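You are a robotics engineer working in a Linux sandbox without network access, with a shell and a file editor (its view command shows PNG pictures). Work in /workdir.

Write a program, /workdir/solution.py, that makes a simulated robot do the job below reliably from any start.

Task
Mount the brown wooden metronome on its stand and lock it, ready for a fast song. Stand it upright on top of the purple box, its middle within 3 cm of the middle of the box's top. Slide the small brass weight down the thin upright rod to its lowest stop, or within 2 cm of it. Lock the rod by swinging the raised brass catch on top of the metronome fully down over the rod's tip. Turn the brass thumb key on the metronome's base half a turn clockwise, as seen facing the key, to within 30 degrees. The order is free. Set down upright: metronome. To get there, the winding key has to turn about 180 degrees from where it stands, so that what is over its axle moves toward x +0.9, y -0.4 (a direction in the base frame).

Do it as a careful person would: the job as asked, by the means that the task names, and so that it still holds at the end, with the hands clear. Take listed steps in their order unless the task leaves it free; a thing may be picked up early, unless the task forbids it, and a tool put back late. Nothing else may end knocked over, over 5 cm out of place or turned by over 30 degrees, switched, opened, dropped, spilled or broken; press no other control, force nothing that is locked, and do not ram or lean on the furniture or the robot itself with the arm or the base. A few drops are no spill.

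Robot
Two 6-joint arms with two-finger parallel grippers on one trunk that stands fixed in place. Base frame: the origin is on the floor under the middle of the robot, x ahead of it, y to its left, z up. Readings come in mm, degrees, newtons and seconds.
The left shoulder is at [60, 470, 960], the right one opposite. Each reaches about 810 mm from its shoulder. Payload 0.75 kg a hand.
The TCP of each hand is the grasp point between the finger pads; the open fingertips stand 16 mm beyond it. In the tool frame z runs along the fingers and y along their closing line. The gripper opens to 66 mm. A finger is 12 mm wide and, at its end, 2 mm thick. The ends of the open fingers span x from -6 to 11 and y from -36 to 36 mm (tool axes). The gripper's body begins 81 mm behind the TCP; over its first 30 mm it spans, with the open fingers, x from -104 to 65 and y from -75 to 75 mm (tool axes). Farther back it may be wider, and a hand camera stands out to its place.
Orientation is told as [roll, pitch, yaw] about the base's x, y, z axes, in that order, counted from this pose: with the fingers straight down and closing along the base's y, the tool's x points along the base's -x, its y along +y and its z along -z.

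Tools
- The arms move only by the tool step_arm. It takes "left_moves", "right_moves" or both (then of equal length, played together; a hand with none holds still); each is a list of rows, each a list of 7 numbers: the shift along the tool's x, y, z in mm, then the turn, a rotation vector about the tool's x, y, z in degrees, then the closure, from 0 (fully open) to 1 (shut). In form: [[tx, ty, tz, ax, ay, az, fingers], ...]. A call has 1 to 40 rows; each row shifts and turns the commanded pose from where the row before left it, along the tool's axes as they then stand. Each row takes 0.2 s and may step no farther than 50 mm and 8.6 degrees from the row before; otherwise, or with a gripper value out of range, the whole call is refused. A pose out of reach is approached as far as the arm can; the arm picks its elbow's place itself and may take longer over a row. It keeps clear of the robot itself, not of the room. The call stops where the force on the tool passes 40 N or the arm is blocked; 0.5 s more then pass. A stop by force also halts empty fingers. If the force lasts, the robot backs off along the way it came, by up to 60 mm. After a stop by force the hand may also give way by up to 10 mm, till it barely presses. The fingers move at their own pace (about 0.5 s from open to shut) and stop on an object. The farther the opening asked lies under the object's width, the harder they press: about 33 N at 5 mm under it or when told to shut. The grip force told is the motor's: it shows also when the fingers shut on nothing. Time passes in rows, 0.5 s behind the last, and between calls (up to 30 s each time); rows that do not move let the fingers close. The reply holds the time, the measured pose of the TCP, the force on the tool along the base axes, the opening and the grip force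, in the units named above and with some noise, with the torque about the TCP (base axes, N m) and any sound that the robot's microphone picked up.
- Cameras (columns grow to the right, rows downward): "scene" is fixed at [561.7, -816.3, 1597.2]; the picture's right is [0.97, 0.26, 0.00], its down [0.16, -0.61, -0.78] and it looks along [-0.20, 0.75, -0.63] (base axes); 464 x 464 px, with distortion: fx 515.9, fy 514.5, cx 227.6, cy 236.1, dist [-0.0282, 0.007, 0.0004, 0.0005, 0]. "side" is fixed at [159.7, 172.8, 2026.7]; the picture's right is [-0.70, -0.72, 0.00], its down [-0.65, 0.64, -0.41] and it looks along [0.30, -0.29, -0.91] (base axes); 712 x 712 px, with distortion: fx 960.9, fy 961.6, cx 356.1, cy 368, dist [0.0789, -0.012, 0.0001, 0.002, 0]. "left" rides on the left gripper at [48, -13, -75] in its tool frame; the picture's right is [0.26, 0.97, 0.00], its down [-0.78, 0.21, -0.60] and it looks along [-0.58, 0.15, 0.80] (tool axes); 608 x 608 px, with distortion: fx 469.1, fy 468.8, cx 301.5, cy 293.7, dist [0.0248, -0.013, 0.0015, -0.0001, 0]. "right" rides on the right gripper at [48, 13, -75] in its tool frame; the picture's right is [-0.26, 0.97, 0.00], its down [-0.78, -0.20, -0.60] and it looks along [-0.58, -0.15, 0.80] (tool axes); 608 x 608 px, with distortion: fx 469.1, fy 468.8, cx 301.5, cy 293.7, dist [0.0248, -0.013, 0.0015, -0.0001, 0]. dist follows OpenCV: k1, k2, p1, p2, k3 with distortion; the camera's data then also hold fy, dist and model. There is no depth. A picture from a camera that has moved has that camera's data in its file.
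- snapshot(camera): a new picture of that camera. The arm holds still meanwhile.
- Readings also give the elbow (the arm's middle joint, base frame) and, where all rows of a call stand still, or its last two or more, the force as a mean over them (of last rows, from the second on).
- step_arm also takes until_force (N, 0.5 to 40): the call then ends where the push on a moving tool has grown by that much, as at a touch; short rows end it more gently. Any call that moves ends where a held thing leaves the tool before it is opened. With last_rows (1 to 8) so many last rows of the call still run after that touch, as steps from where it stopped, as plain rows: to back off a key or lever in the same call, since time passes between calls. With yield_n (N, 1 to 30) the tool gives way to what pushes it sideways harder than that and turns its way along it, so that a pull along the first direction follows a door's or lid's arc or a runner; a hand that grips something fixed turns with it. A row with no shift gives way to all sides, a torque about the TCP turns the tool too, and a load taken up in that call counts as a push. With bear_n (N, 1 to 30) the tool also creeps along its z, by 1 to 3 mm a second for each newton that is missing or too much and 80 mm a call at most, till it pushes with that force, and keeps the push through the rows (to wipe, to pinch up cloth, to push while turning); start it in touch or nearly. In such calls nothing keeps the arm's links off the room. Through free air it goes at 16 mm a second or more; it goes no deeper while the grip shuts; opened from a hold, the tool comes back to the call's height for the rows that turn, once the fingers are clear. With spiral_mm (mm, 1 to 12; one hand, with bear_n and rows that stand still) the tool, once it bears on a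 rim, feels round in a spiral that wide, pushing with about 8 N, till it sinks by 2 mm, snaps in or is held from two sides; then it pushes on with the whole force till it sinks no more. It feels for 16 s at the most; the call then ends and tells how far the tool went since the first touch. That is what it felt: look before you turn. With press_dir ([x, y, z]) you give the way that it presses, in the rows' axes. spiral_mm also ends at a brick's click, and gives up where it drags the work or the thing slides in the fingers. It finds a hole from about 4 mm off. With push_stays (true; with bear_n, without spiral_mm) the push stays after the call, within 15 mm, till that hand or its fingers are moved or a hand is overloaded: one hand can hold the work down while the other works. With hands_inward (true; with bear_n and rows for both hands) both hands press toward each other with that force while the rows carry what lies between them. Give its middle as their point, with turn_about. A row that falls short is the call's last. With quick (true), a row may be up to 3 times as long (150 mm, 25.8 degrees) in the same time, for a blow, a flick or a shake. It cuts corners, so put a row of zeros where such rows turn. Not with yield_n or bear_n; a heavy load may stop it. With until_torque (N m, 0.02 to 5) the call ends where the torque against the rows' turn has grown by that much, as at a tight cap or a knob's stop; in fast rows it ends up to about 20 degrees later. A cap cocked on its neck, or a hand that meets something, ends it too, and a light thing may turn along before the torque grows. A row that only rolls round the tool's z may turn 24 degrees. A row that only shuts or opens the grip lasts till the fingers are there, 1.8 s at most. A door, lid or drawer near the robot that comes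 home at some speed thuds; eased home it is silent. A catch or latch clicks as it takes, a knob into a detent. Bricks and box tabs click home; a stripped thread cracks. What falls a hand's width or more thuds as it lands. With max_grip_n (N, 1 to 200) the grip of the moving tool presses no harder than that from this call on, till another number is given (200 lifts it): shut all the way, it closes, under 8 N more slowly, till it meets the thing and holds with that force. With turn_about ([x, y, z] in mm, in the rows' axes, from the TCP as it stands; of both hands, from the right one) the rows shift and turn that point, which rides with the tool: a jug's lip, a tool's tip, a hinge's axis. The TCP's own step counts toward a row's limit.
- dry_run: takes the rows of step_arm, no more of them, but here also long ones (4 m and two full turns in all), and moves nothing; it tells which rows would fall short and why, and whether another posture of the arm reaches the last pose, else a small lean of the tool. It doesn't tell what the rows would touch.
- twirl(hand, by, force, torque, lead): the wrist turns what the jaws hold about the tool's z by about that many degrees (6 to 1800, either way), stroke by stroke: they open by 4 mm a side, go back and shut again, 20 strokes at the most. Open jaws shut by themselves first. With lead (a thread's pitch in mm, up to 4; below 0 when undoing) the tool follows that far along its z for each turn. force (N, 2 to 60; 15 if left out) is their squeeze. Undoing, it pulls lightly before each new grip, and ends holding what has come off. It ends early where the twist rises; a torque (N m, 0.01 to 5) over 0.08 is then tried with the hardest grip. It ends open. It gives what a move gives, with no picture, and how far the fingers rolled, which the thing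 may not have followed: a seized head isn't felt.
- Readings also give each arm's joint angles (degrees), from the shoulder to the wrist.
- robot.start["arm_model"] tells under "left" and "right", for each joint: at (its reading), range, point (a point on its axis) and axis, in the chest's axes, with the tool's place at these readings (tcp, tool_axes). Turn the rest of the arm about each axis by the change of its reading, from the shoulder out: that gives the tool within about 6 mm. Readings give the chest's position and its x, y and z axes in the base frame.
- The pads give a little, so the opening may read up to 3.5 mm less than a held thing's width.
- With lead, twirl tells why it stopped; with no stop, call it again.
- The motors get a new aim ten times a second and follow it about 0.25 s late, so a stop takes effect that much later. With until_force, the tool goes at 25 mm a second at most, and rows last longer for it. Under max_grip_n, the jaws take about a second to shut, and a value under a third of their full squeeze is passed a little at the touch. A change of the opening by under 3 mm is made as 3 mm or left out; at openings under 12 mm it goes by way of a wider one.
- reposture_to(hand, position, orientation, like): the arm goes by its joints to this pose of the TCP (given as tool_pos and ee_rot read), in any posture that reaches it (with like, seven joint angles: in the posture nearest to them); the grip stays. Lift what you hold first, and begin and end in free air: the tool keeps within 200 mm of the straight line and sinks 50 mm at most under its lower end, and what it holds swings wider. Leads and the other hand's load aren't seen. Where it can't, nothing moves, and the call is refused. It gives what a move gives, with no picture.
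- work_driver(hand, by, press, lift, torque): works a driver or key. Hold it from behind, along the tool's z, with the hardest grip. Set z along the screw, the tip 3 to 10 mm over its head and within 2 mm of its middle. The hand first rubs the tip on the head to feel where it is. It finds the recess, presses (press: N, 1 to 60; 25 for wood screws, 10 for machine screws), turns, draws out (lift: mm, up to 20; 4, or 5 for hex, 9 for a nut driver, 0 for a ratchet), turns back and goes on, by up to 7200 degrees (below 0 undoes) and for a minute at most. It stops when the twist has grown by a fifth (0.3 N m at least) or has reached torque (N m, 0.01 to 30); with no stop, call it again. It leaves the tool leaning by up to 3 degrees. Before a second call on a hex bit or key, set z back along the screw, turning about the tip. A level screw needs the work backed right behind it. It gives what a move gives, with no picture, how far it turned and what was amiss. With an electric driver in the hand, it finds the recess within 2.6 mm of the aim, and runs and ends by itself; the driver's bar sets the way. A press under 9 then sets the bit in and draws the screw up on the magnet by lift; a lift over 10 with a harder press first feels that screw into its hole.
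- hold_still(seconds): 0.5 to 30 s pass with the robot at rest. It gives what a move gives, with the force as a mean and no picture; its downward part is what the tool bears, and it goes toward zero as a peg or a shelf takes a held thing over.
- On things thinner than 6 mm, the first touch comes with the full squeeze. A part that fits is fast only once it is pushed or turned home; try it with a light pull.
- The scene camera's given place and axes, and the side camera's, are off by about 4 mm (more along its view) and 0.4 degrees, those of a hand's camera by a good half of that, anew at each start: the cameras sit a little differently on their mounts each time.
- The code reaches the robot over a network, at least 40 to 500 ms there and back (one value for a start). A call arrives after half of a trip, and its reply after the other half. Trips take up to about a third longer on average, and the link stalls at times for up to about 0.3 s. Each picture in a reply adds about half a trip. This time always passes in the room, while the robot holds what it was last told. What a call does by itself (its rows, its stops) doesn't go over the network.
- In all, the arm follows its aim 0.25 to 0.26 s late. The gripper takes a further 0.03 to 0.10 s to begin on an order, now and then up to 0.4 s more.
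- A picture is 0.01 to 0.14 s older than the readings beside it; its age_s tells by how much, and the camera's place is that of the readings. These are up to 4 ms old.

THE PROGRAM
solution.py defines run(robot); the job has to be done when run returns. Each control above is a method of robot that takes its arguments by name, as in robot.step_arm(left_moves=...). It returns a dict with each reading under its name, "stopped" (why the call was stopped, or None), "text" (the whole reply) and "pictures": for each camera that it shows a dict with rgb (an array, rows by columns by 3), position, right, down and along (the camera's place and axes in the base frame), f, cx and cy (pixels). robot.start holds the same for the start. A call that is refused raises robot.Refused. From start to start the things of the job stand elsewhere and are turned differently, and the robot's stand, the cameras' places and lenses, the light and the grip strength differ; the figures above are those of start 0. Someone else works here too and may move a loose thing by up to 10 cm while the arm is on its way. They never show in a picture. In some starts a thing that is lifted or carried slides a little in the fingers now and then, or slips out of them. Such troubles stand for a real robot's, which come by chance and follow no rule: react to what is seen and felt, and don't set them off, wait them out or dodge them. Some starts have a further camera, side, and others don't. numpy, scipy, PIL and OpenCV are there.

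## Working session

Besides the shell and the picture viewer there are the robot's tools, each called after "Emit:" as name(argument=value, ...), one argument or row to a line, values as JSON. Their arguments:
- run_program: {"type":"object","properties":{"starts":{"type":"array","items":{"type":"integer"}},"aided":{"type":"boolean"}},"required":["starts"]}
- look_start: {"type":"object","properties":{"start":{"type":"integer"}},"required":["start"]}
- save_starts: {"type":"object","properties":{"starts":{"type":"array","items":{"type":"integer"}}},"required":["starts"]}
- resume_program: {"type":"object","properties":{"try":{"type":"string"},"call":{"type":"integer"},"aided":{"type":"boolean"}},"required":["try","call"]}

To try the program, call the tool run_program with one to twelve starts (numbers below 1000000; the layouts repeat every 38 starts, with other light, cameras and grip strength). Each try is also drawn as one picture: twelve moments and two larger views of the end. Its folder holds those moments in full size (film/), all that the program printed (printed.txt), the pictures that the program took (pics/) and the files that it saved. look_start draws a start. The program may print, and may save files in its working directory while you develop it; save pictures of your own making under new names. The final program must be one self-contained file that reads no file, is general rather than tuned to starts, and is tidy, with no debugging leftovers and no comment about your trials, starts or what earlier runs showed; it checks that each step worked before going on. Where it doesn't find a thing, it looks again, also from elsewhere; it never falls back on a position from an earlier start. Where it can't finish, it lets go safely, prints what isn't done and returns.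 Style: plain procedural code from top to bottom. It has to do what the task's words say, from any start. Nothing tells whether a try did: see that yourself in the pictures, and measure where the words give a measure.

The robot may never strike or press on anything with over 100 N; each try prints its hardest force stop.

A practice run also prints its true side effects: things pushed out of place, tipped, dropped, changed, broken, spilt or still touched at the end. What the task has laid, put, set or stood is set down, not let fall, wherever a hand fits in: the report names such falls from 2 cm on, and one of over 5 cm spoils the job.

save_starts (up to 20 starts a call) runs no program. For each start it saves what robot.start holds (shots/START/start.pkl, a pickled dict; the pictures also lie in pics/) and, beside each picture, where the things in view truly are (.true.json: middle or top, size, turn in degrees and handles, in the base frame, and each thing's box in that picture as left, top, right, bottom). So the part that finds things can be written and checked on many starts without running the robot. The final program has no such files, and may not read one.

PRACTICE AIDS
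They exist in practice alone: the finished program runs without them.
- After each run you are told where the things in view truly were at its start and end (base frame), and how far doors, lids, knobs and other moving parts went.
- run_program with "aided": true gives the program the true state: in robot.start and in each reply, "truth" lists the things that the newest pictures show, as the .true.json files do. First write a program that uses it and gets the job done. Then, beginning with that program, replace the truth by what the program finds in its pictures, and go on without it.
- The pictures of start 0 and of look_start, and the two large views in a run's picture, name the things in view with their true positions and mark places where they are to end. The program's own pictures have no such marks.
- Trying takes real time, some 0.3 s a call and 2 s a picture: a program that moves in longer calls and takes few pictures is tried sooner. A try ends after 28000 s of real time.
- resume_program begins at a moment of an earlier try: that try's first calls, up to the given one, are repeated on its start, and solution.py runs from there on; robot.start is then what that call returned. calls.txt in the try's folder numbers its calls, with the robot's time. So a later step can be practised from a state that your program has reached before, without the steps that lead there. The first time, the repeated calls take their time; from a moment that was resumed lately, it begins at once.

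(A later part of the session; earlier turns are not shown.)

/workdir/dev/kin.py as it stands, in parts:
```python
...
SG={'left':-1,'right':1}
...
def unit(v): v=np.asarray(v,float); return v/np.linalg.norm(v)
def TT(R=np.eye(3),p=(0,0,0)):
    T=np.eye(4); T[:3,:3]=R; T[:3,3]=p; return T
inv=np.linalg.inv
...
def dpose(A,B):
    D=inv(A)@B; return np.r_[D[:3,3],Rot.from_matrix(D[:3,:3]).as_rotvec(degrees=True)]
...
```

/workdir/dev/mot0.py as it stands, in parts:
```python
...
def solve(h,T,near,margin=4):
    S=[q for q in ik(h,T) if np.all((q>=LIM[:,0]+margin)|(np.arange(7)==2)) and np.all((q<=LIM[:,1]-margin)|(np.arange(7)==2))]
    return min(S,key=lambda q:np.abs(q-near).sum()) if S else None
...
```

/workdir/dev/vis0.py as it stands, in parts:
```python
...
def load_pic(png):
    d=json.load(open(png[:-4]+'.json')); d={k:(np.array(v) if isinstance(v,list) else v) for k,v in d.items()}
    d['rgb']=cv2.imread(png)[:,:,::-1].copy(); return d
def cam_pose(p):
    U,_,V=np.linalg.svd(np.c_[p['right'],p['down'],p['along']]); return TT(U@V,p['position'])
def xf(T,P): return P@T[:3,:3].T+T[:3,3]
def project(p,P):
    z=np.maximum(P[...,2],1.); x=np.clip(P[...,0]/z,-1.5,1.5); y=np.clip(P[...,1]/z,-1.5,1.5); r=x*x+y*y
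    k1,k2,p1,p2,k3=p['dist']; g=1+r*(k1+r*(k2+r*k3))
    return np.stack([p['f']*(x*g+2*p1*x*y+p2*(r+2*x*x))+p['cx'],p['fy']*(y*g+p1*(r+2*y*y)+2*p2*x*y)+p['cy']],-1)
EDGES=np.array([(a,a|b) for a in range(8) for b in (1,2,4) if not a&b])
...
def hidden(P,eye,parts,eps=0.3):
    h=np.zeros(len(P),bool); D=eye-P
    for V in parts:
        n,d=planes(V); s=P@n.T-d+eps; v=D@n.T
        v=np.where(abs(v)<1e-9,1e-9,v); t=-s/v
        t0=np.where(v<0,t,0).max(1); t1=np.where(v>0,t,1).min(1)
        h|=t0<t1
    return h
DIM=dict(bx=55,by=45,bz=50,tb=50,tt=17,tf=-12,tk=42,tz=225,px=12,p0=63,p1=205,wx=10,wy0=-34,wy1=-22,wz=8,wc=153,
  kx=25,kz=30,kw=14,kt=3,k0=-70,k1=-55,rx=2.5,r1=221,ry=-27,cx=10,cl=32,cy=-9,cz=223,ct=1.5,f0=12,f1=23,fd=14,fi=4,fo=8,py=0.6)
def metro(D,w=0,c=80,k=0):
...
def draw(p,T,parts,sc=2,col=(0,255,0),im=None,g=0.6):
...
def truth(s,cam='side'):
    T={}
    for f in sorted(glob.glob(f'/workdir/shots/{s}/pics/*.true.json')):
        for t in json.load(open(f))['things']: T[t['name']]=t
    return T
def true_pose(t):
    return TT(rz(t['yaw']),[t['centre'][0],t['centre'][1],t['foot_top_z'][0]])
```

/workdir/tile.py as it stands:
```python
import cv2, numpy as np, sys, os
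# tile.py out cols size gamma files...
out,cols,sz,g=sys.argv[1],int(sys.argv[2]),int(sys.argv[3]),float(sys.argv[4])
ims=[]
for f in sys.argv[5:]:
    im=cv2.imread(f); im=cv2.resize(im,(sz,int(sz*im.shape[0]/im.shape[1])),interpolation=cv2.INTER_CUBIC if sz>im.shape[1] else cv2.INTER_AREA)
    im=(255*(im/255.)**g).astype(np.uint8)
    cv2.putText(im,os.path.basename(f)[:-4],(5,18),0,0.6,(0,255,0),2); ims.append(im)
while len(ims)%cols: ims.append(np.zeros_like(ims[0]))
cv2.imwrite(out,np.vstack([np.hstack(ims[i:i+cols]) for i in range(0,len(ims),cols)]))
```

Emit:
run_program(
  starts=[4,13,20,26],
  aided=true,
)

```text
start 4: the program ran to its end; ended at 86 s after 31 calls; force stops 0; side effects: none; picture: runs/004_start4/film.png
truly, at the start (base frame, mm): metronome middle [396.0, -116.0, 993.0], turned -30.0 degrees; pedal box middle [571.0, 78.0, 912.0], turned -102.0 degrees; metronome weight middle [382.0, -140.0, 1033.0], slid to 45.0 (shut 0.0, open 90.0); metronome catch middle [388.0, -130.0, 1119.0], turned to 80.0 degrees (shut 0.0, open 80.0); winding key middle [386.0, -182.0, 910.0], turned to -0.0 degrees (shut 0.0, open 360.0); metronome pendulum middle [382.0, -139.0, 1018.0], turned to 0.0 degrees (shut -28.0, open 28.0)
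truly, at the end (base frame, mm): metronome middle [396.0, -116.0, 993.0], turned -30.0 degrees; pedal box middle [571.0, 78.0, 912.0], turned -102.0 degrees; metronome weight middle [382.0, -140.0, 1033.0], slid to 45.0 (shut 0.0, open 90.0); metronome catch middle [388.0, -130.0, 1119.0], turned to 80.0 degrees (shut 0.0, open 80.0); winding key middle [386.0, -182.0, 910.0], turned to -0.0 degrees (shut 0.0, open 360.0); metronome pendulum middle [382.0, -139.0, 1018.0], turned to 0.0 degrees (shut -28.0, open 28.0)
truly, parts that move: metronome weight slides from 0 (shut) to 90 (open) mm: 45 at the start, 45 to 45 on the way, 45 at the end; metronome catch turns from 0 (shut) to 80 (open) degrees: 80 at the start, 80 to 80 on the way, 80 at the end; winding key turns from 0 (shut) to 360 (open) degrees: -0 at the start, -0 to -0 on the way, -0 at the end; metronome pendulum turns from -28 (shut) to 28 (open) degrees: 0 at the start, 0 to 0 on the way, 0 at the end
[[-2.5600e-01 -7.7500e-01 -5.7700e-01  4.8074e+01]
 [ 9.6700e-01 -2.0600e-01 -1.5200e-01  1.2737e+01]
 [-1.0000e-03 -5.9700e-01  8.0200e-01 -7.4189e+01]
 [ 0.0000e+00  0.0000e+00  0.0000e+00  1.0000e+00]]
t 3.9 right 16 rows q [ 71.  -8.   0.  82. -13.  73. 111.] lag [-0.4  0.1  0.  -1.   0.4 -0.2 -0.1] dp [-2.  -1.7 -6.2]
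t 10.7 right 28 rows q [  24.  -15.    0.   98.   10.   66. -110.] lag [-0.2  0.   0.  -0.8  0.5 -0.  -0. ] dp [-2.4 -1.  -4.8]
t 17.3 right 27 rows q [ 81.  23.   0.  79. -35.  86. 103.] lag [-0.1 -0.   0.  -1.3 -0.1  0.2 -0.1] dp [-1.2 -4.5 -5.9]
t 23.9 right 27 rows q [  9.  -9.   0.  97.  36.  87. -81.] lag [-0.3  0.2  0.  -0.8  0.8  0.3 -0.2] dp [-2.2 -0.9 -4.2]
t 26.7 right 8 rows q [  12.  -11.    0.  135.   56.   51. -100.] lag [ 0.2 -1.5  0.   0.4  0.6 -0.4  0.1] dp [ 0.9 -1.4 -6.9]
t 33.4 right 27 rows q [  88.   -4.    0.  122.  127.  -83. -152.] lag [-0.2  0.1  0.  -1.2 -0.   0.2 -0.2] dp [-1.4 -5.5 -3.9]
t 44.2 right 44 rows q [ 48. -29.   0. 160.  -8. -19.   6.] lag [-0.3  0.6  0.   0.  -1.2 -0.4  1.1] dp [-1.  -0.4  2.4]
t 50.7 right 26 rows q [  0. -20.   0.  92.  -0. 108.   0.] lag [-0.2  0.4  0.  -1.   0.2  0.5  0. ] dp [-1.8  0.3 -2.8]
[[ 2.5700e-01 -7.7600e-01 -5.7700e-01  4.7573e+01]
 [ 9.6700e-01  2.0500e-01  1.5500e-01 -1.3014e+01]
 [-2.0000e-03 -5.9700e-01  8.0200e-01 -7.5329e+01]
 [ 0.0000e+00  0.0000e+00  0.0000e+00  1.0000e+00]]
t 56.1 left 23 rows q [ 79.  20.   0.  75. -50.  72. -10.] lag [-0.  -0.4  0.  -0.6  0.  -0.4 -0.3] dp [-0.3  2.3 -6.8]
t 60.6 left 17 rows q [  38.   36.    0.   41.   30.   72. -135.] lag [-0.2  0.1  0.  -1.   0.3 -0.1  0.4] dp [-3.   0.2 -5.8]
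t 64.0 left 11 rows q [ 72.  13.   0.  72. -33.  75. -32.] lag [-0.1 -2.2  0.  -0.  -0.1  0.3  0.3] dp [  0.7  -6.9 -17.8]
t 67.6 left 12 rows q [ 40.  18.   0. 100. -61. -37. -40.] lag [-0.2 -0.1  0.   0.3  0.9 -0.6 -0.3] dp [-1.6 -1.5 -1. ]
t 72.0 left 16 rows q [ 66.   8.   0. 107. -26.  16.  31.] lag [-0.2 -0.2  0.  -0.7  1.3 -0.  -1.1] dp [-1.5  2.4 -5.8]
t 75.4 left 11 rows q [ 55.   9.   0. 103.  66.  30.   9.] lag [-0.4 -0.   0.  -0.5  0.5  0.4 -0.1] dp [-2.   1.1 -4.6]
t 78.8 left 11 rows q [ 82.   9.   0.  88. 136. -33. -38.] lag [ 0.2 -0.1  0.  -0.9  0.1 -0.5  0.1] dp [ 0.1  1.7 -6.3]
t 86.0 left 30 rows q [ -0. -18.   0.  91.   0. 108.  -0.] lag [ 0.3 -1.2  0.   0.  -0.4  0.4  0.5] dp [ 5.3 -0.3 -5. ]

start 13: the program ran to its end; ended at 77 s after 30 calls; force stops 0; side effects: none; picture: runs/004_start13/film.png
truly, at the start (base frame, mm): metronome middle [423.0, 4.0, 993.0], turned 25.0 degrees; pedal box middle [552.0, 290.0, 912.0], turned 22.0 degrees; metronome weight middle [435.0, -21.0, 1033.0], slid to 45.0 (shut 0.0, open 90.0); metronome catch middle [430.0, -11.0, 1119.0], turned to 80.0 degrees (shut 0.0, open 80.0); winding key middle [472.0, -42.0, 910.0], turned to -0.0 degrees (shut 0.0, open 360.0)
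truly, at the end (base frame, mm): metronome middle [423.0, 4.0, 993.0], turned 25.0 degrees; pedal box middle [552.0, 290.0, 912.0], turned 22.0 degrees; metronome weight middle [435.0, -21.0, 1033.0], slid to 45.0 (shut 0.0, open 90.0); metronome catch middle [430.0, -11.0, 1119.0], turned to 80.0 degrees (shut 0.0, open 80.0); winding key middle [472.0, -42.0, 910.0], turned to -0.0 degrees (shut 0.0, open 360.0)
truly, parts that move: metronome weight slides from 0 (shut) to 90 (open) mm: 45 at the start, 45 to 45 on the way, 45 at the end; metronome catch turns from 0 (shut) to 80 (open) degrees: 80 at the start, 80 to 80 on the way, 80 at the end; winding key turns from 0 (shut) to 360 (open) degrees: -0 at the start, -0 to -0 on the way, -0 at the end; metronome pendulum turns from -28 (shut) to 28 (open) degrees: 0 at the start, 0 to 0 on the way, 0 at the end
[[-2.5600e-01 -7.7600e-01 -5.7700e-01  4.7262e+01]
 [ 9.6700e-01 -2.0400e-01 -1.5500e-01  1.2237e+01]
 [ 2.0000e-03 -5.9700e-01  8.0200e-01 -7.4172e+01]
 [ 0.0000e+00  0.0000e+00  0.0000e+00  1.0000e+00]]
t 5.6 right 24 rows q [ 79.  -3.   0. 135.  68. -42. -46.] lag [ 0.3  0.1  0.   0.1 -0.1 -0.2  0.1] dp [ 1.5 -0.7  1. ]
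t 10.7 right 20 rows q [  12.   31.    0.   84.   52.   82. -114.] lag [ 0.1 -0.1  0.  -0.4  0.5 -0.1 -0. ] dp [-2.1 -2.7 -3.2]
t 14.5 right 14 rows q [ 59. -18.   0. 107. -35.  53. -44.] lag [ 0.5 -1.9  0.   0.6 -0.  -0.2  0.6] dp [ 5.4  3.3 -8.5]
t 17.5 right 10 rows q [ 41.  -6.   0.  98.  22.  56. -37.] lag [-0.1  0.   0.  -0.7  0.5 -0.   0. ] dp [-1.5 -2.2 -5.2]
t 20.8 right 11 rows q [ 29.  17.   0.  49.  48. 106.  18.] lag [-0.2 -0.   0.  -0.6  0.6  0.2 -0.2] dp [ 0.2  0.3 -4.1]
t 27.4 right 28 rows q [ 10.  28.   0.  88.  92.  73. 155.] lag [-0.2 -0.2  0.   0.4  0.5  0.1  0.2] dp [-0.1  0.7 -1. ]
t 35.6 right 36 rows q [  24.   10.    0.  130.  101.   52. -136.] lag [ 0.4 -1.8  0.   0.3  0.4  0.2 -0.2] dp [  2.1  -2.2 -12. ]
t 42.2 right 28 rows q [ -0. -18.   0.  92.  -0. 109.  -0.] lag [ 0.1 -1.   0.  -1.   0.1  0.3  0.3] dp [ 2.7 -0.7 -9.1]
[[ 2.5600e-01 -7.7600e-01 -5.7600e-01  4.7194e+01]
 [ 9.6700e-01  2.0700e-01  1.5200e-01 -1.2869e+01]
 [ 1.0000e-03 -5.9500e-01  8.0300e-01 -7.5176e+01]
 [ 0.0000e+00  0.0000e+00  0.0000e+00  1.0000e+00]]
t 46.4 left 17 rows q [ 25.  14.   0.  81.  34.  78. -80.] lag [-0.  -0.3  0.  -0.2  0.9 -0.1 -0.6] dp [ 0.   2.5 -4.5]
t 49.8 left 12 rows q [31. 18.  0. 63. 50. 90. 12.] lag [-0.1 -0.1  0.  -0.4  0.9  0.2  0. ] dp [ 1.   1.5 -5. ]
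t 53.4 left 13 rows q [  20.   38.    0.   61.   55.   93. -102.] lag [-0.2  0.1  0.  -0.6  0.9  0.4 -0.3] dp [-1.9  0.2 -4.2]
t 61.8 left 36 rows q [ 93.  33.   0.  72. 115. -87. -76.] lag [ 0.1 -0.4  0.  -0.8  0.  -0.2 -0.2] dp [ 0.7  1.6 -7.2]
t 64.2 left 7 rows q [  76.    8.    0.   95.  142.  -58. -114.] lag [-0.4 -2.6  0.   0.4  0.7  0.5 -0.8] dp [  0.   -3.7 -17.7]
t 70.6 left 27 rows q [ 56. -10.   0.  99.  -1.  67.   0.] lag [-0.1 -1.5  0.  -1.   0.5  0.8  0. ] dp [  2.3  -1.7 -16.4]
t 72.9 left 6 rows q [ 56.   1.   0. 105.  -8.  35.  11.] lag [ 0.1 -0.1  0.   0.2  0.1 -0.4  0.2] dp [ 0.8  1.3 -0.7]
t 77.1 left 16 rows q [  0. -18.   0.  91.  -0. 109.   0.] lag [-0.5 -1.   0.  -0.7  0.3  0.  -0.2] dp [ 2.1 -1.3 -7.9]

start 20: the program ran to its end; ended at 67 s after 30 calls; force stops 0; side effects: none; picture: runs/004_start20/film.png
truly, at the start (base frame, mm): metronome middle [474.0, 13.0, 993.0], turned 156.0 degrees; pedal box middle [614.0, 194.0, 912.0], turned -91.0 degrees; metronome weight middle [486.0, 38.0, 1033.0], slid to 45.0 (shut 0.0, open 90.0); metronome catch middle [481.0, 28.0, 1119.0], turned to 80.0 degrees (shut 0.0, open 80.0); winding key middle [477.0, 80.0, 910.0], turned to -0.0 degrees (shut 0.0, open 360.0)
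truly, at the end (base frame, mm): metronome middle [474.0, 13.0, 993.0], turned 156.0 degrees; pedal box middle [614.0, 194.0, 912.0], turned -91.0 degrees; metronome weight middle [486.0, 38.0, 1033.0], slid to 45.0 (shut 0.0, open 90.0); metronome catch middle [481.0, 28.0, 1119.0], turned to 80.0 degrees (shut 0.0, open 80.0); winding key middle [477.0, 80.0, 910.0], turned to -0.0 degrees (shut 0.0, open 360.0)
truly, parts that move: metronome weight slides from 0 (shut) to 90 (open) mm: 45 at the start, 45 to 45 on the way, 45 at the end; metronome catch turns from 0 (shut) to 80 (open) degrees: 80 at the start, 80 to 80 on the way, 80 at the end; winding key turns from 0 (shut) to 360 (open) degrees: -0 at the start, -0 to -0 on the way, -0 at the end; metronome pendulum turns from -28 (shut) to 28 (open) degrees: 0 at the start, 0 to 0 on the way, 0 at the end
[[ -0.256  -0.775  -0.577  47.265]
 [  0.967  -0.205  -0.153  13.067]
 [ -0.     -0.597   0.802 -74.249]
 [  0.      0.      0.      1.   ]]
t 5.1 right 22 rows q [ 68.  15.   0.  58. -19.  63. 114.] lag [-0.  -0.4  0.  -0.4  0.1 -0.4  0.1] dp [ 0.4 -0.7 -7.2]
t 11.0 right 25 rows q [  32.   11.    0.  105. -117.  -40.   92.] lag [ 0.1 -0.3  0.  -0.4  0.4 -0.2  0.1] dp [-1.1 -2.3 -5.5]
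t 15.4 right 18 rows q [ 72.  -5.   0. 109. -70.  60.   3.] lag [ 0.1 -0.3  0.  -0.3  0.1 -0.1  0.1] dp [ 0.6 -1.8 -2.8]
t 18.8 right 12 rows q [  66.   -2.    0.  129. -100.   21.  113.] lag [-0.2 -0.2  0.   0.6 -1.9 -0.5  1.8] dp [0.5 0.6 1.6]
t 24.7 right 25 rows q [  25.   38.    0.   32. -153.  -85.   45.] lag [-0.1 -1.2  0.   1.3  0.5  0.8 -0.6] dp [ 1.1  0.7 -5.8]
t 28.2 right 13 rows q [  23.   13.    0.  104. -113.  -54.   80.] lag [-0.  -2.3  0.   0.5  0.5  0.1  0.4] dp [  2.4   0.1 -16.2]
t 35.1 right 30 rows q [  34.   28.    0.   44.    9.   82. -108.] lag [ 0.2 -0.7  0.  -0.   0.3  0.1 -0.2] dp [ 3.2 -1.5 -6.3]
t 40.0 right 20 rows q [  0. -18.   0.  90.  -0. 109.  -0.] lag [-0.3 -1.2  0.   0.2  0.1  0.3  0.1] dp [ 5.5  0.9 -4.3]
[[ 2.5500e-01 -7.7600e-01 -5.7700e-01  4.7603e+01]
 [ 9.6700e-01  2.0400e-01  1.5400e-01 -1.2513e+01]
 [-1.0000e-03 -5.9700e-01  8.0200e-01 -7.4948e+01]
 [ 0.0000e+00  0.0000e+00  0.0000e+00  1.0000e+00]]
t 43.6 left 15 rows q [56. -3.  0. 86. -8. 66. 14.] lag [ 0.   0.1  0.  -0.8  0.  -0.6  0.6] dp [-1.8  4.  -6.1]
t 46.5 left 10 rows q [ 24.   9.   0.  99.  48.  57. -83.] lag [-0.1 -0.2  0.   0.5  0.7 -0.3 -0.2] dp [-0.3 -0.1 -0.2]
t 48.6 left 6 rows q [ 42.   1.   0.  99.  15.  47. -25.] lag [ 0.1 -1.6  0.  -0.  -0.2 -0.3  0.5] dp [  1.   -0.2 -13.6]
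t 51.2 left 9 rows q [ 74.  -5.   0. 108. -37.  51.  60.] lag [-0.1 -1.7  0.   0.1  0.1  0.1 -0. ] dp [  0.4  -3.2 -11.3]
t 55.3 left 16 rows q [ 17.  -6.   0. 106.  73.  76.  -4.] lag [ 0.2 -1.2  0.  -1.1  0.5 -0.3 -0. ] dp [  1.8   1.8 -15. ]
t 59.8 left 18 rows q [ 74.   3.   0. 120. 116. -36. -88.] lag [ 0.1  0.1  0.   0.3  0.  -0.   0.2] dp [ 0.5 -0.6  2.5]
t 62.3 left 8 rows q [ 60.   4.   0. 129.  40. -27. -30.] lag [-0.3 -0.1  0.   0.2 -0.4  0.3  0.5] dp [-1.2 -1.2  0.9]
t 67.4 left 21 rows q [ -0. -18.   0.  91.   0. 109.  -1.] lag [ 0.2 -1.2  0.  -0.7 -0.3  0.3  0.6] dp [ 3.9 -0.3 -8.9]

start 26: the program ran to its end; ended at 72 s after 30 calls; force stops 0; side effects: none; picture: runs/004_start26/film.png
truly, at the start (base frame, mm): metronome middle [471.0, -83.0, 993.0], turned -9.0 degrees; pedal box middle [482.0, 84.0, 912.0], turned 7.0 degrees; metronome weight middle [467.0, -111.0, 1033.0], slid to 45.0 (shut 0.0, open 90.0); metronome catch middle [468.0, -99.0, 1119.0], turned to 80.0 degrees (shut 0.0, open 80.0); winding key middle [486.0, -149.0, 910.0], turned to -0.0 degrees (shut 0.0, open 360.0); metronome pendulum middle [467.0, -110.0, 1018.0], turned to 0.0 degrees (shut -28.0, open 28.0)
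truly, at the end (base frame, mm): metronome middle [471.0, -83.0, 993.0], turned -9.0 degrees; pedal box middle [482.0, 84.0, 912.0], turned 7.0 degrees; metronome weight middle [467.0, -111.0, 1033.0], slid to 45.0 (shut 0.0, open 90.0); metronome catch middle [468.0, -99.0, 1119.0], turned to 80.0 degrees (shut 0.0, open 80.0); winding key middle [486.0, -149.0, 910.0], turned to -0.0 degrees (shut 0.0, open 360.0); metronome pendulum middle [467.0, -110.0, 1018.0], turned to 0.0 degrees (shut -28.0, open 28.0)
truly, parts that move: metronome weight slides from 0 (shut) to 90 (open) mm: 45 at the start, 45 to 45 on the way, 45 at the end; metronome catch turns from 0 (shut) to 80 (open) degrees: 80 at the start, 80 to 80 on the way, 80 at the end; winding key turns from 0 (shut) to 360 (open) degrees: -0 at the start, -0 to -0 on the way, -0 at the end; metronome pendulum turns from -28 (shut) to 28 (open) degrees: 0 at the start, 0 to 0 on the way, 0 at the end
[[-2.5600e-01 -7.7600e-01 -5.7700e-01  4.7411e+01]
 [ 9.6700e-01 -2.0500e-01 -1.5300e-01  1.3218e+01]
 [ 1.0000e-03 -5.9700e-01  8.0300e-01 -7.3953e+01]
 [ 0.0000e+00  0.0000e+00  0.0000e+00  1.0000e+00]]
t 2.9 right 11 rows q [ 43. -20.   0. 130.   6.  37. -10.] lag [ 0.5 -1.3  0.   0.2  0.  -0.5  0.4] dp [ 1.9 -2.1 -7.6]
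t 6.3 right 12 rows q [ 24. -19.   0. 121.  66.  53.   4.] lag [-0.  -0.   0.  -0.7  0.4  0.4  0.3] dp [-0.9 -1.6 -5.4]
t 12.4 right 25 rows q [ 80.  45.   0.  55. -47.  92. 104.] lag [ 0.4 -0.4  0.  -1.  -0.   0.6  0. ] dp [ 3.3 -2.9 -7.8]
t 16.4 right 15 rows q [ 48. -14.   0. 116.  -4.  42.   6.] lag [ 0.1 -0.1  0.  -0.6  0.2  0.   0. ] dp [-0.7 -2.8 -4.6]
t 20.2 right 14 rows q [ 12.  13.   0.  74.  41.  89. -84.] lag [-0.1  0.2  0.  -0.9  0.4  0.4  0. ] dp [-1.9 -0.7 -4. ]
t 26.6 right 27 rows q [ 86.   9.   0. 123.  92. -67. -52.] lag [ 0.6 -0.5  0.  -0.3  0.2 -0.4 -0.1] dp [ 2.8 -2.1 -4.6]
t 31.7 right 20 rows q [ 13.   1.   0. 104.  76.  78. -12.] lag [-0.1 -0.1  0.  -0.7  0.3  0.4  0.3] dp [-0.3 -0.6 -6. ]
t 35.1 right 12 rows q [  0. -18.   0.  91.   0. 109.  -0.] lag [ 0.  -1.1  0.  -0.5 -0.1  0.2  0.1] dp [ 3.2  0.4 -7. ]
[[ 2.5600e-01 -7.7600e-01 -5.7700e-01  4.7578e+01]
 [ 9.6700e-01  2.0600e-01  1.5100e-01 -1.2087e+01]
 [ 2.0000e-03 -5.9600e-01  8.0300e-01 -7.5109e+01]
 [ 0.0000e+00  0.0000e+00  0.0000e+00  1.0000e+00]]
t 38.9 left 15 rows q [ 50.   6.   0. 100.  11.  40. -19.] lag [ 0.4  0.3  0.  -0.3  0.3 -0.3 -0. ] dp [ 0.9  4.5 -0.3]
t 42.7 left 14 rows q [27. 39.  0. 41. 70. 96.  9.] lag [-0.3 -0.8  0.   0.1  0.8  0.4 -0.3] dp [ 2.6 -2.5 -9.6]
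t 48.5 left 24 rows q [ 76.   8.   0. 106. -70.  60.  11.] lag [ 0.1 -2.2  0.   0.3 -0.6 -0.6  0.1] dp [  1.6  -0.4 -16.8]
t 53.8 left 21 rows q [44. 11.  0. 94. 70. 39.  6.] lag [-0.1 -0.3  0.  -0.7  0.7 -0.2 -0.3] dp [-3.4  1.  -9. ]
t 57.5 left 13 rows q [ 38.  11.   0.  95.  41.  44. -62.] lag [-0.1 -0.4  0.   0.2  0.4  0.1 -0.5] dp [ 0.4 -0.1 -2.2]
t 61.5 left 15 rows q [ 65.  11.   0.  85. -11.  28. 103.] lag [ 0.2 -1.9  0.  -0.3 -0.4 -0.6  0.5] dp [  3.   -1.3 -23.3]
t 67.5 left 25 rows q [ 54.  28.   0.  39. -16.  82. -64.] lag [ 0.  -0.5  0.  -0.7  0.2  0.3 -0.1] dp [ 1.4 -0.7 -8.3]
t 72.2 left 18 rows q [  0. -18.   0.  90.  -0. 109.   0.] lag [-0.5 -1.5  0.   0.6  0.1 -0.1 -0.2] dp [ 6.  -2.  -3.2]
```

```bash
cd /workdir; python3 tile.py pics/t.png 7 280 0.7 $(ls runs/004_start{4,13,20,26}/pics/*.png | grep -v /000_)
```

```text
(no output)
```

View /workdir/pics/t.png

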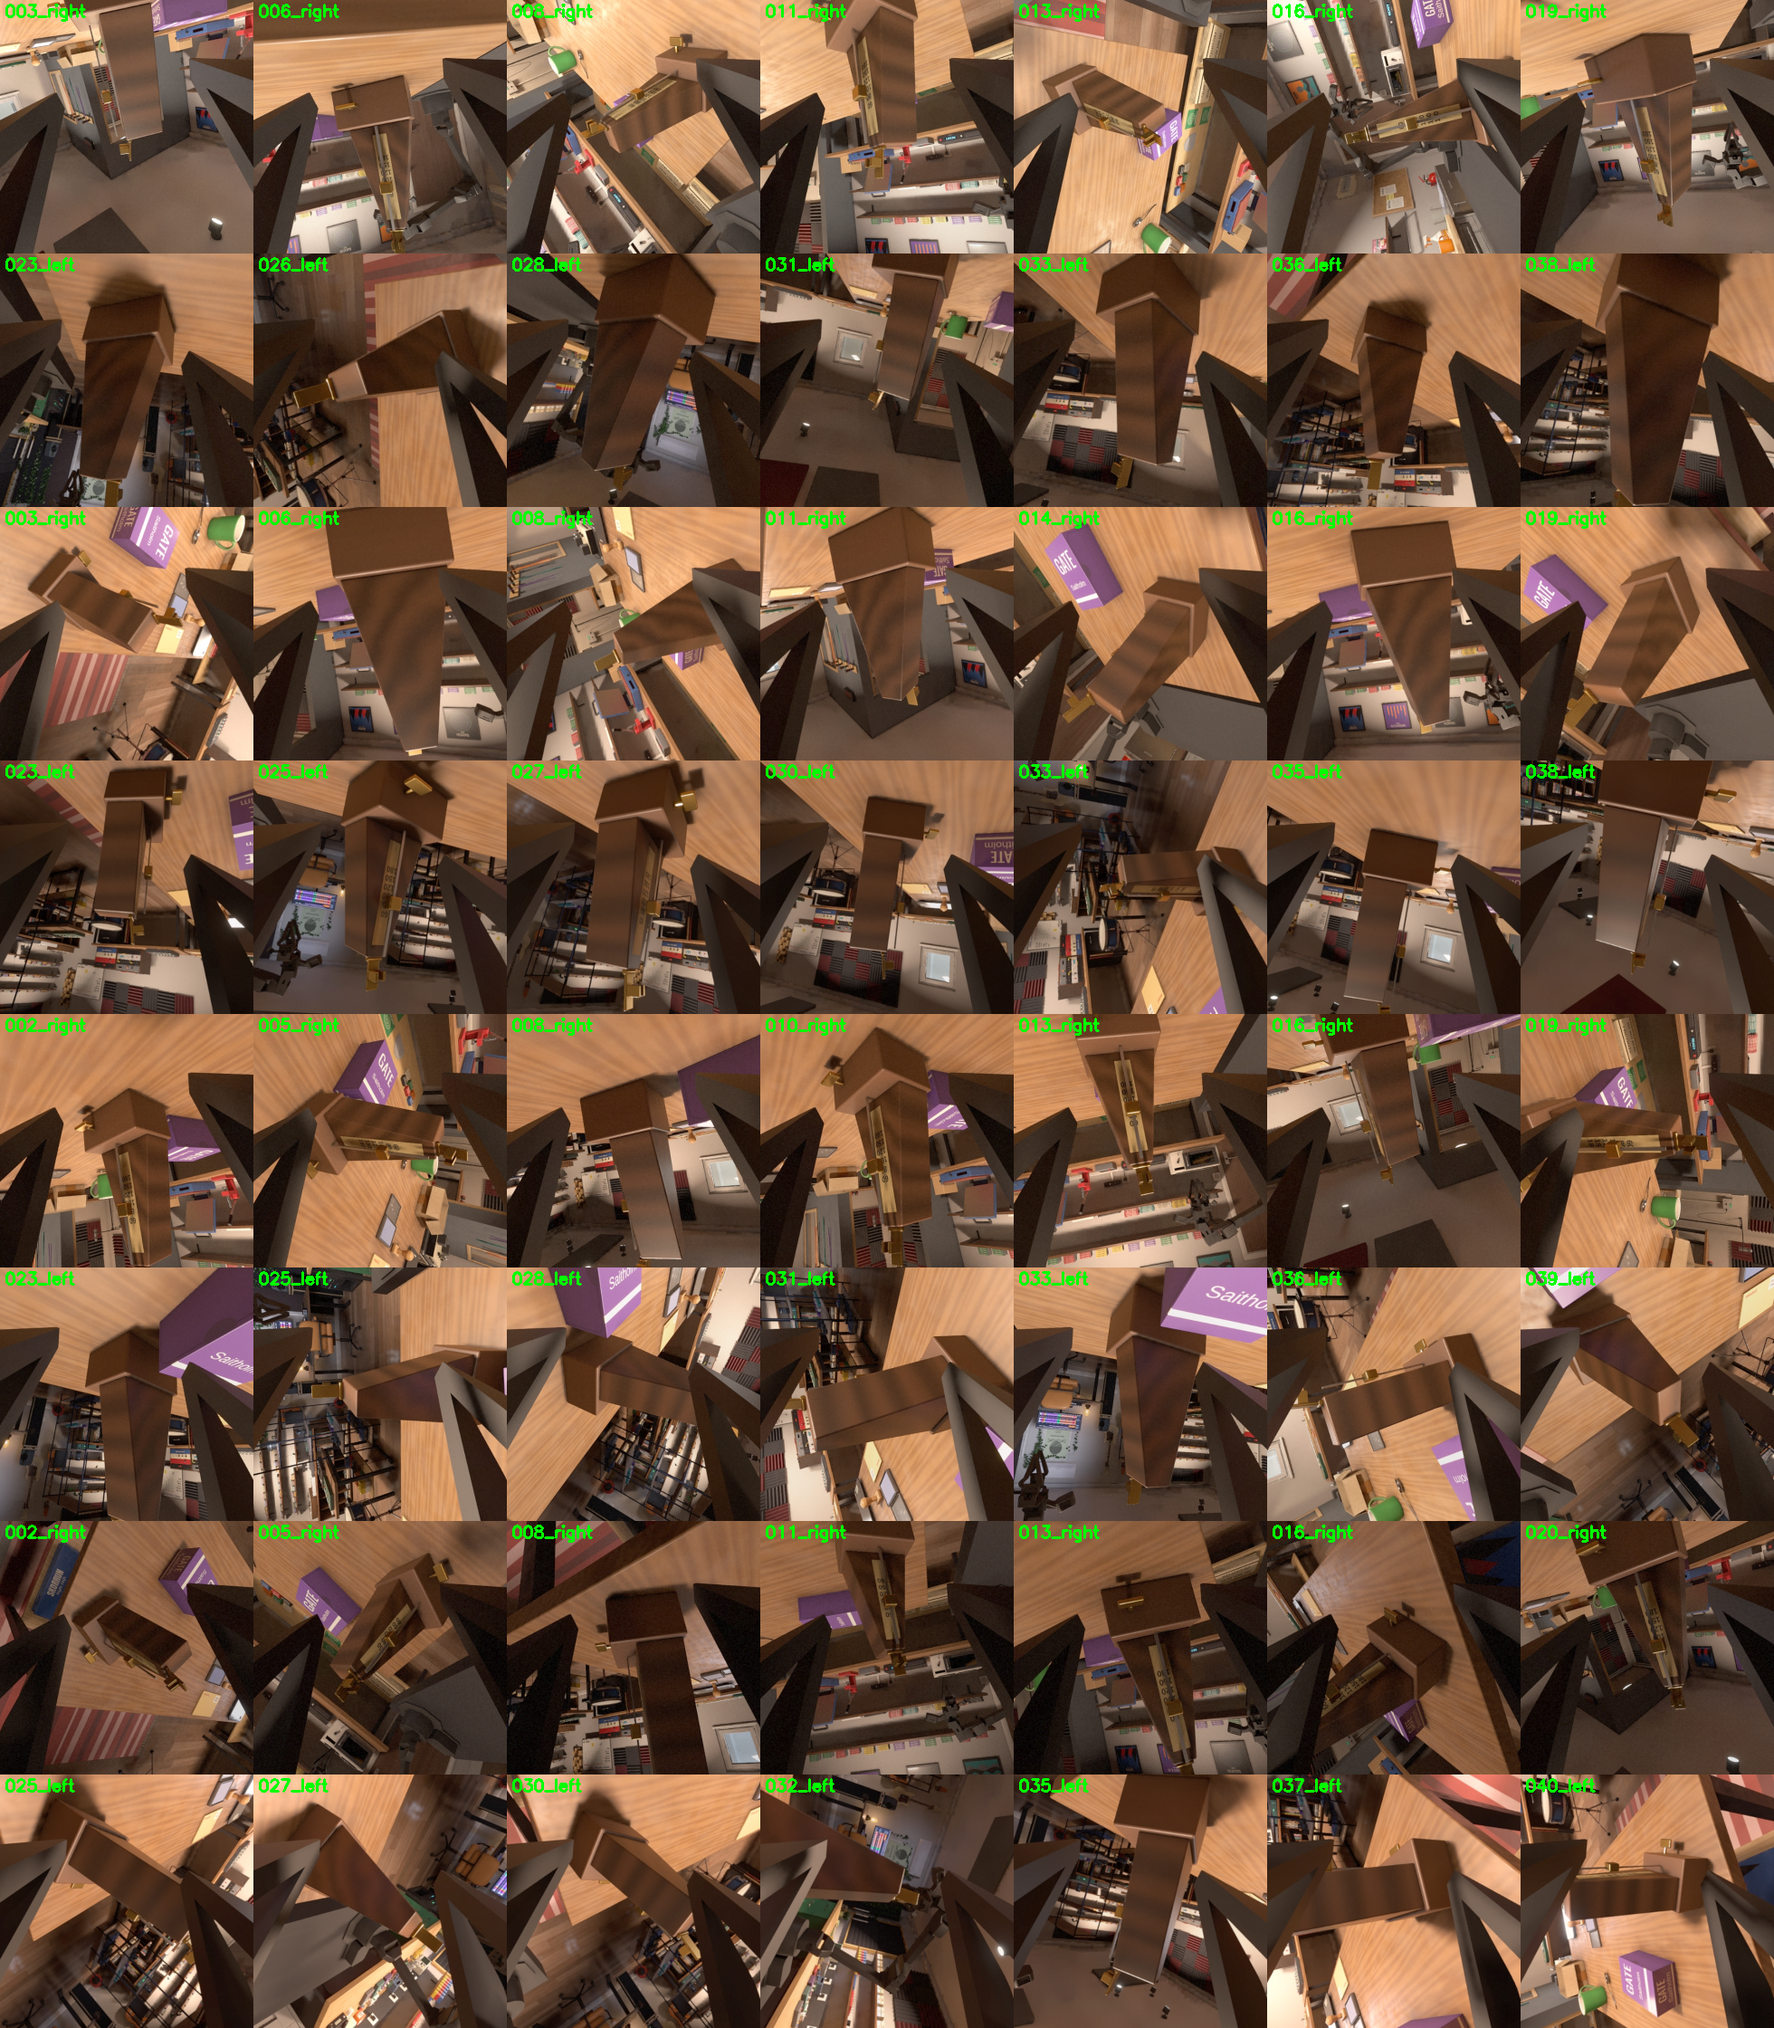

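```bash
cd /workdir/dev && cat > fit0.py <<'E'
from vis0 import *
def prepare(p,gap=None,h=None):
    img=np.log(cv2.GaussianBlur(p['rgb'].astype(np.float32),(0,0),1.0)+12)
    p['gx']=cv2.Sobel(img,-1,1,0)/8; p['gy']=cv2.Sobel(img,-1,0,1)/8
    free=np.ones(img.shape[:2],np.uint8); free[:3]=free[-3:]=0; free[:,:3]=free[:,-3:]=0
    if gap is not None:
        s=SG[h]; C=TT(np.array([[-.256*s,-.776,-.577],[.967,-.205*s,-.153*s],[0,-.597,.802]]),[47.5,13*s,-74.6])
        for side in (-1,1):
            V=np.array([(x,side*(gap/2+y),z) for x,y,z in FINGER])
            U=project(dict(p,dist=np.zeros(5)),xf(inv(C),V))
            cv2.fillConvexPoly(free,cv2.convexHull(np.round(U).astype(np.int32)),0)
        free=cv2.erode(free,np.ones((15,15),np.uint8))
    p['free']=free; return p
FINGER=[(x,y,16) for x in(-6,11) for y in(0,3)]+[(x,y,-55) for x in(-30,24) for y in(0,18)]+[(-34,0,-66),(-34,20,-66)]
def sample(a,U): return cv2.remap(a,U[...,0].astype(np.float32),U[...,1].astype(np.float32),cv2.INTER_LINEAR)
def pieces(p,T,parts,use,length=20):
    "short visible pieces of the model's edges: ends A,B (model frame), ids"
    names=list(parts); V=np.array([parts[n] for n in names]); ids=np.array([(names.index(n),e) for n in use for e in range(12)])
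    A=V[ids[:,0],EDGES[ids[:,1],0]]; B=V[ids[:,0],EDGES[ids[:,1],1]]
    px=np.linalg.norm(project(p,xf(T,A))-project(p,xf(T,B)),axis=1)
    n=np.where(px<length/4,0,np.maximum(1,np.round(px/length))).astype(int)
    k=np.repeat(np.arange(len(n)),n); i=np.concatenate([np.arange(m) for m in n])
    t=np.c_[i+.12,i+.88]/n[k,None]
    P=A[k,None]+t[...,None]*(B-A)[k,None]
    ok=~hidden(P.reshape(-1,3),inv(T)[:3,3],V).reshape(-1,2).any(1)
    return P[ok],ids[k][ok],t[ok]
def oriented(p,shrink):
    if ('o',shrink) not in p:
        gx=cv2.resize(p['gx'],None,fx=1/shrink,fy=1/shrink,interpolation=cv2.INTER_AREA) if shrink>1 else p['gx']
        gy=cv2.resize(p['gy'],None,fx=1/shrink,fy=1/shrink,interpolation=cv2.INTER_AREA) if shrink>1 else p['gy']
        free=cv2.resize(p['free'],gx.shape[1::-1],interpolation=cv2.INTER_NEAREST)
        xx,yy,xy=(gx*gx).mean(2),(gy*gy).mean(2),(gx*gy).mean(2); m=xx+yy; O=[]
        for a in np.arange(12)*np.pi/12:
            c=np.maximum(0,((xx-yy)*np.cos(2*a)+2*xy*np.sin(2*a))/(m+1e-9))**3
            s=(c*m/(m+0.025**2)).astype(np.float32)
            s=cv2.GaussianBlur(cv2.dilate(s,np.ones((3,3))),(0,0),1.0)
            s=s-cv2.blur(s,(25,25))
            O.append(np.where(free>0,s,0.05).astype(np.float32))
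        p['o',shrink]=O
    return p['o',shrink]
def slide(p,T,parts,use,reach,shrink,length=12):
    P,_,_=pieces(p,T,parts,use,length); U=project(p,xf(T,P)); O=oriented(p,shrink); H,W=O[0].shape
    d=U[:,1]-U[:,0]; k=np.round((np.arctan2(d[:,1],d[:,0])+np.pi/2)/np.pi*12).astype(int)%12
    c=np.round((U.mean(1)+.5)/shrink-.5).astype(int); r=int(reach/shrink)
    if ('p',shrink,r) not in p: p['p',shrink,r]=[cv2.copyMakeBorder(o,2*r,2*r,2*r,2*r,cv2.BORDER_CONSTANT,value=0.05) for o in O]
    O=p['p',shrink,r]; S=np.zeros((2*r+1,2*r+1),np.float32); w=np.linalg.norm(d,axis=1)
    for (x,y),b,wi in zip(c,k,w):
        if -r<=x<W+r and -r<=y<H+r: S+=O[b][y+r:y+3*r+1,x+r:x+3*r+1]*np.float32(wi)
    return S/w.sum(),r
def measure(p,T,P,reach):
    U=project(p,xf(T,P)); d=U[:,1]-U[:,0]; L=np.linalg.norm(d,axis=1); n=np.c_[-d[:,1],d[:,0]]/L[:,None]
    off=np.arange(-reach-1,reach+1.01,0.5); t=np.linspace(0,1,6)
    G=U[:,None,None,0]+t[None,:,None,None]*d[:,None,None]+off[None,None,:,None]*n[:,None,None]
    G=G.reshape(len(P),-1,2); sh=(len(P),6,len(off),-1)
    g=(sample(p['gx'],G).reshape(sh)*n[:,0,None,None,None]+sample(p['gy'],G).reshape(sh)*n[:,1,None,None,None])
    s=np.sqrt((g.mean(1)**2).mean(2))
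    vis=sample(p['free'],U).min(1)>0
    peak=(s[:,1:-1]>=s[:,:-2])&(s[:,1:-1]>s[:,2:])
    q=s*s/(s*s+0.02**2)
    merit=peak*q[:,1:-1]*s[:,1:-1]**.3*np.exp(-.5*(off[1:-1]/(0.7*reach))**2)
    i=merit.argmax(1)+1; a=np.arange(len(P)); l,c,r=s[a,i-1],s[a,i],s[a,i+1]
    e=off[i]+0.25*(l-r)/np.minimum(l-2*c+r,-1e-9)
    w=q[a,i]*(merit.max(1)>0)*vis
    e=np.where(w>0,e,0)
    return U.mean(1),n,e,w,L*vis
def step(x): return TT(Rot.from_rotvec(x[3:],degrees=True).as_matrix(),x[:3])
def refine(p,T,parts,use,reaches=(10,7,5,4,3,3),sig=(30,30,30,10,10,10),length=20):
    T0=T; sig=np.array(sig,float)
    for reach in reaches:
        P,ids,t=pieces(p,T,parts,use,length); c,n,e,w,L=measure(p,T,P,reach); mid=P.mean(1); u0=project(p,xf(T,mid))
        J=np.stack([((project(p,xf(T@step(d*.1),mid))-u0)*n).sum(1)/.1 for d in np.eye(6)],1); x=np.zeros(6); x0=dpose(T0,T)
        for _ in range(6):
            W=w*L/length/(1+((e-J@x)/(0.3*reach))**2)**2
            x=np.linalg.solve(J.T@(W[:,None]*J)+np.diag(sig**-2),J.T@(W*e)-x0/sig**2)
        T=T@step(x)
    good=w*np.exp(-.5*((e-J@x)/1.2)**2)
    return T,(good*L).sum()/max(L.sum(),1),(good*L).sum()
def locate(p,T,parts,use,reach=80,top=5):
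    C=[]; mid=xf(T,np.array([0,0,110.]))
    for roll in (-6,-3,0,3,6):
      for sc in (.94,1,1.06):
        T1=TT(p=mid*sc)@TT(Rot.from_rotvec(unit(mid)*roll,degrees=True).as_matrix())@TT(p=-mid)@T
        S,r=slide(p,T1,parts,use,reach,4,16)
        y,x=np.unravel_index(S.argmax(),S.shape); u=np.array([(x-r)*4/p['f'],(y-r)*4/p['f'],0])
        m=mid/mid[2]; a,b=unit(m),unit(m+u); C.append((S.max(),TT(Rot.from_rotvec(np.cross(a,b)).as_matrix())@T1))
    C.sort(key=lambda c:-c[0])
    R=[refine(p,c[1],parts,use) for c in C[:top]]
    return max(R,key=lambda r:r[2])
E
cat > t2.py <<'E'
from fit0 import *
import time
D=dict(DIM,bz=55,tz=220,p0=70,p1=200,k0=-73,k1=-57,tb=49,wc=153)
out=[]; ims=[]
for d in ['003_start0','004_start4','004_start13','004_start20','004_start26']:
    s=int(d.split('start')[1]); M=true_pose(truth(s)['metronome'])
    for f in sorted(glob.glob(f'../runs/{d}/pics/*.png')):
        if '/000_' in f: continue
        h='left' if 'left' in f else 'right'; t=time.time()
        p=prepare(load_pic(f),66,h); T,q,n=locate(p,inv(cam_pose(p))@M,metro(D),['base','tower','plate'])
        out.append((f,h,M,T,q)); 
        im=draw(p,T,metro(D),sc=1); im[(p['free']==0)]//=2; ims.append(cv2.resize(cv2.dilate(im*(im==(0,255,0)).all(2)[...,None].astype(np.uint8),np.ones((2,2)))|im,(280,280),interpolation=cv2.INTER_AREA))
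print(time.time()-t,np.round([o[4] for o in out],2))
pickle.dump(out,open('init1.pkl','wb'))
cv2.imwrite('../pics/t.png',np.vstack([np.hstack(ims[i:i+6]) for i in range(0,36,6)]))
E
time python3 t2.py
```

```text
0.27026796340942383 [0.66 0.78 0.73 0.72 0.7  0.71 0.69 0.69 0.67 0.66 0.66 0.68 0.68 0.67
 0.8  0.62 0.72 0.69 0.71 0.68 0.73 0.65 0.72 0.81 0.66 0.62 0.63 0.57
 0.76 0.62 0.66 0.58 0.68 0.63 0.69 0.67 0.62 0.66 0.67 0.69 0.63 0.69
 0.71 0.81 0.73 0.67 0.68 0.68 0.71 0.64 0.75 0.71 0.67 0.59 0.71 0.71
 0.73 0.61 0.81 0.69]
real	0m17.414s
user	0m16.925s
sys	0m0.253s
```

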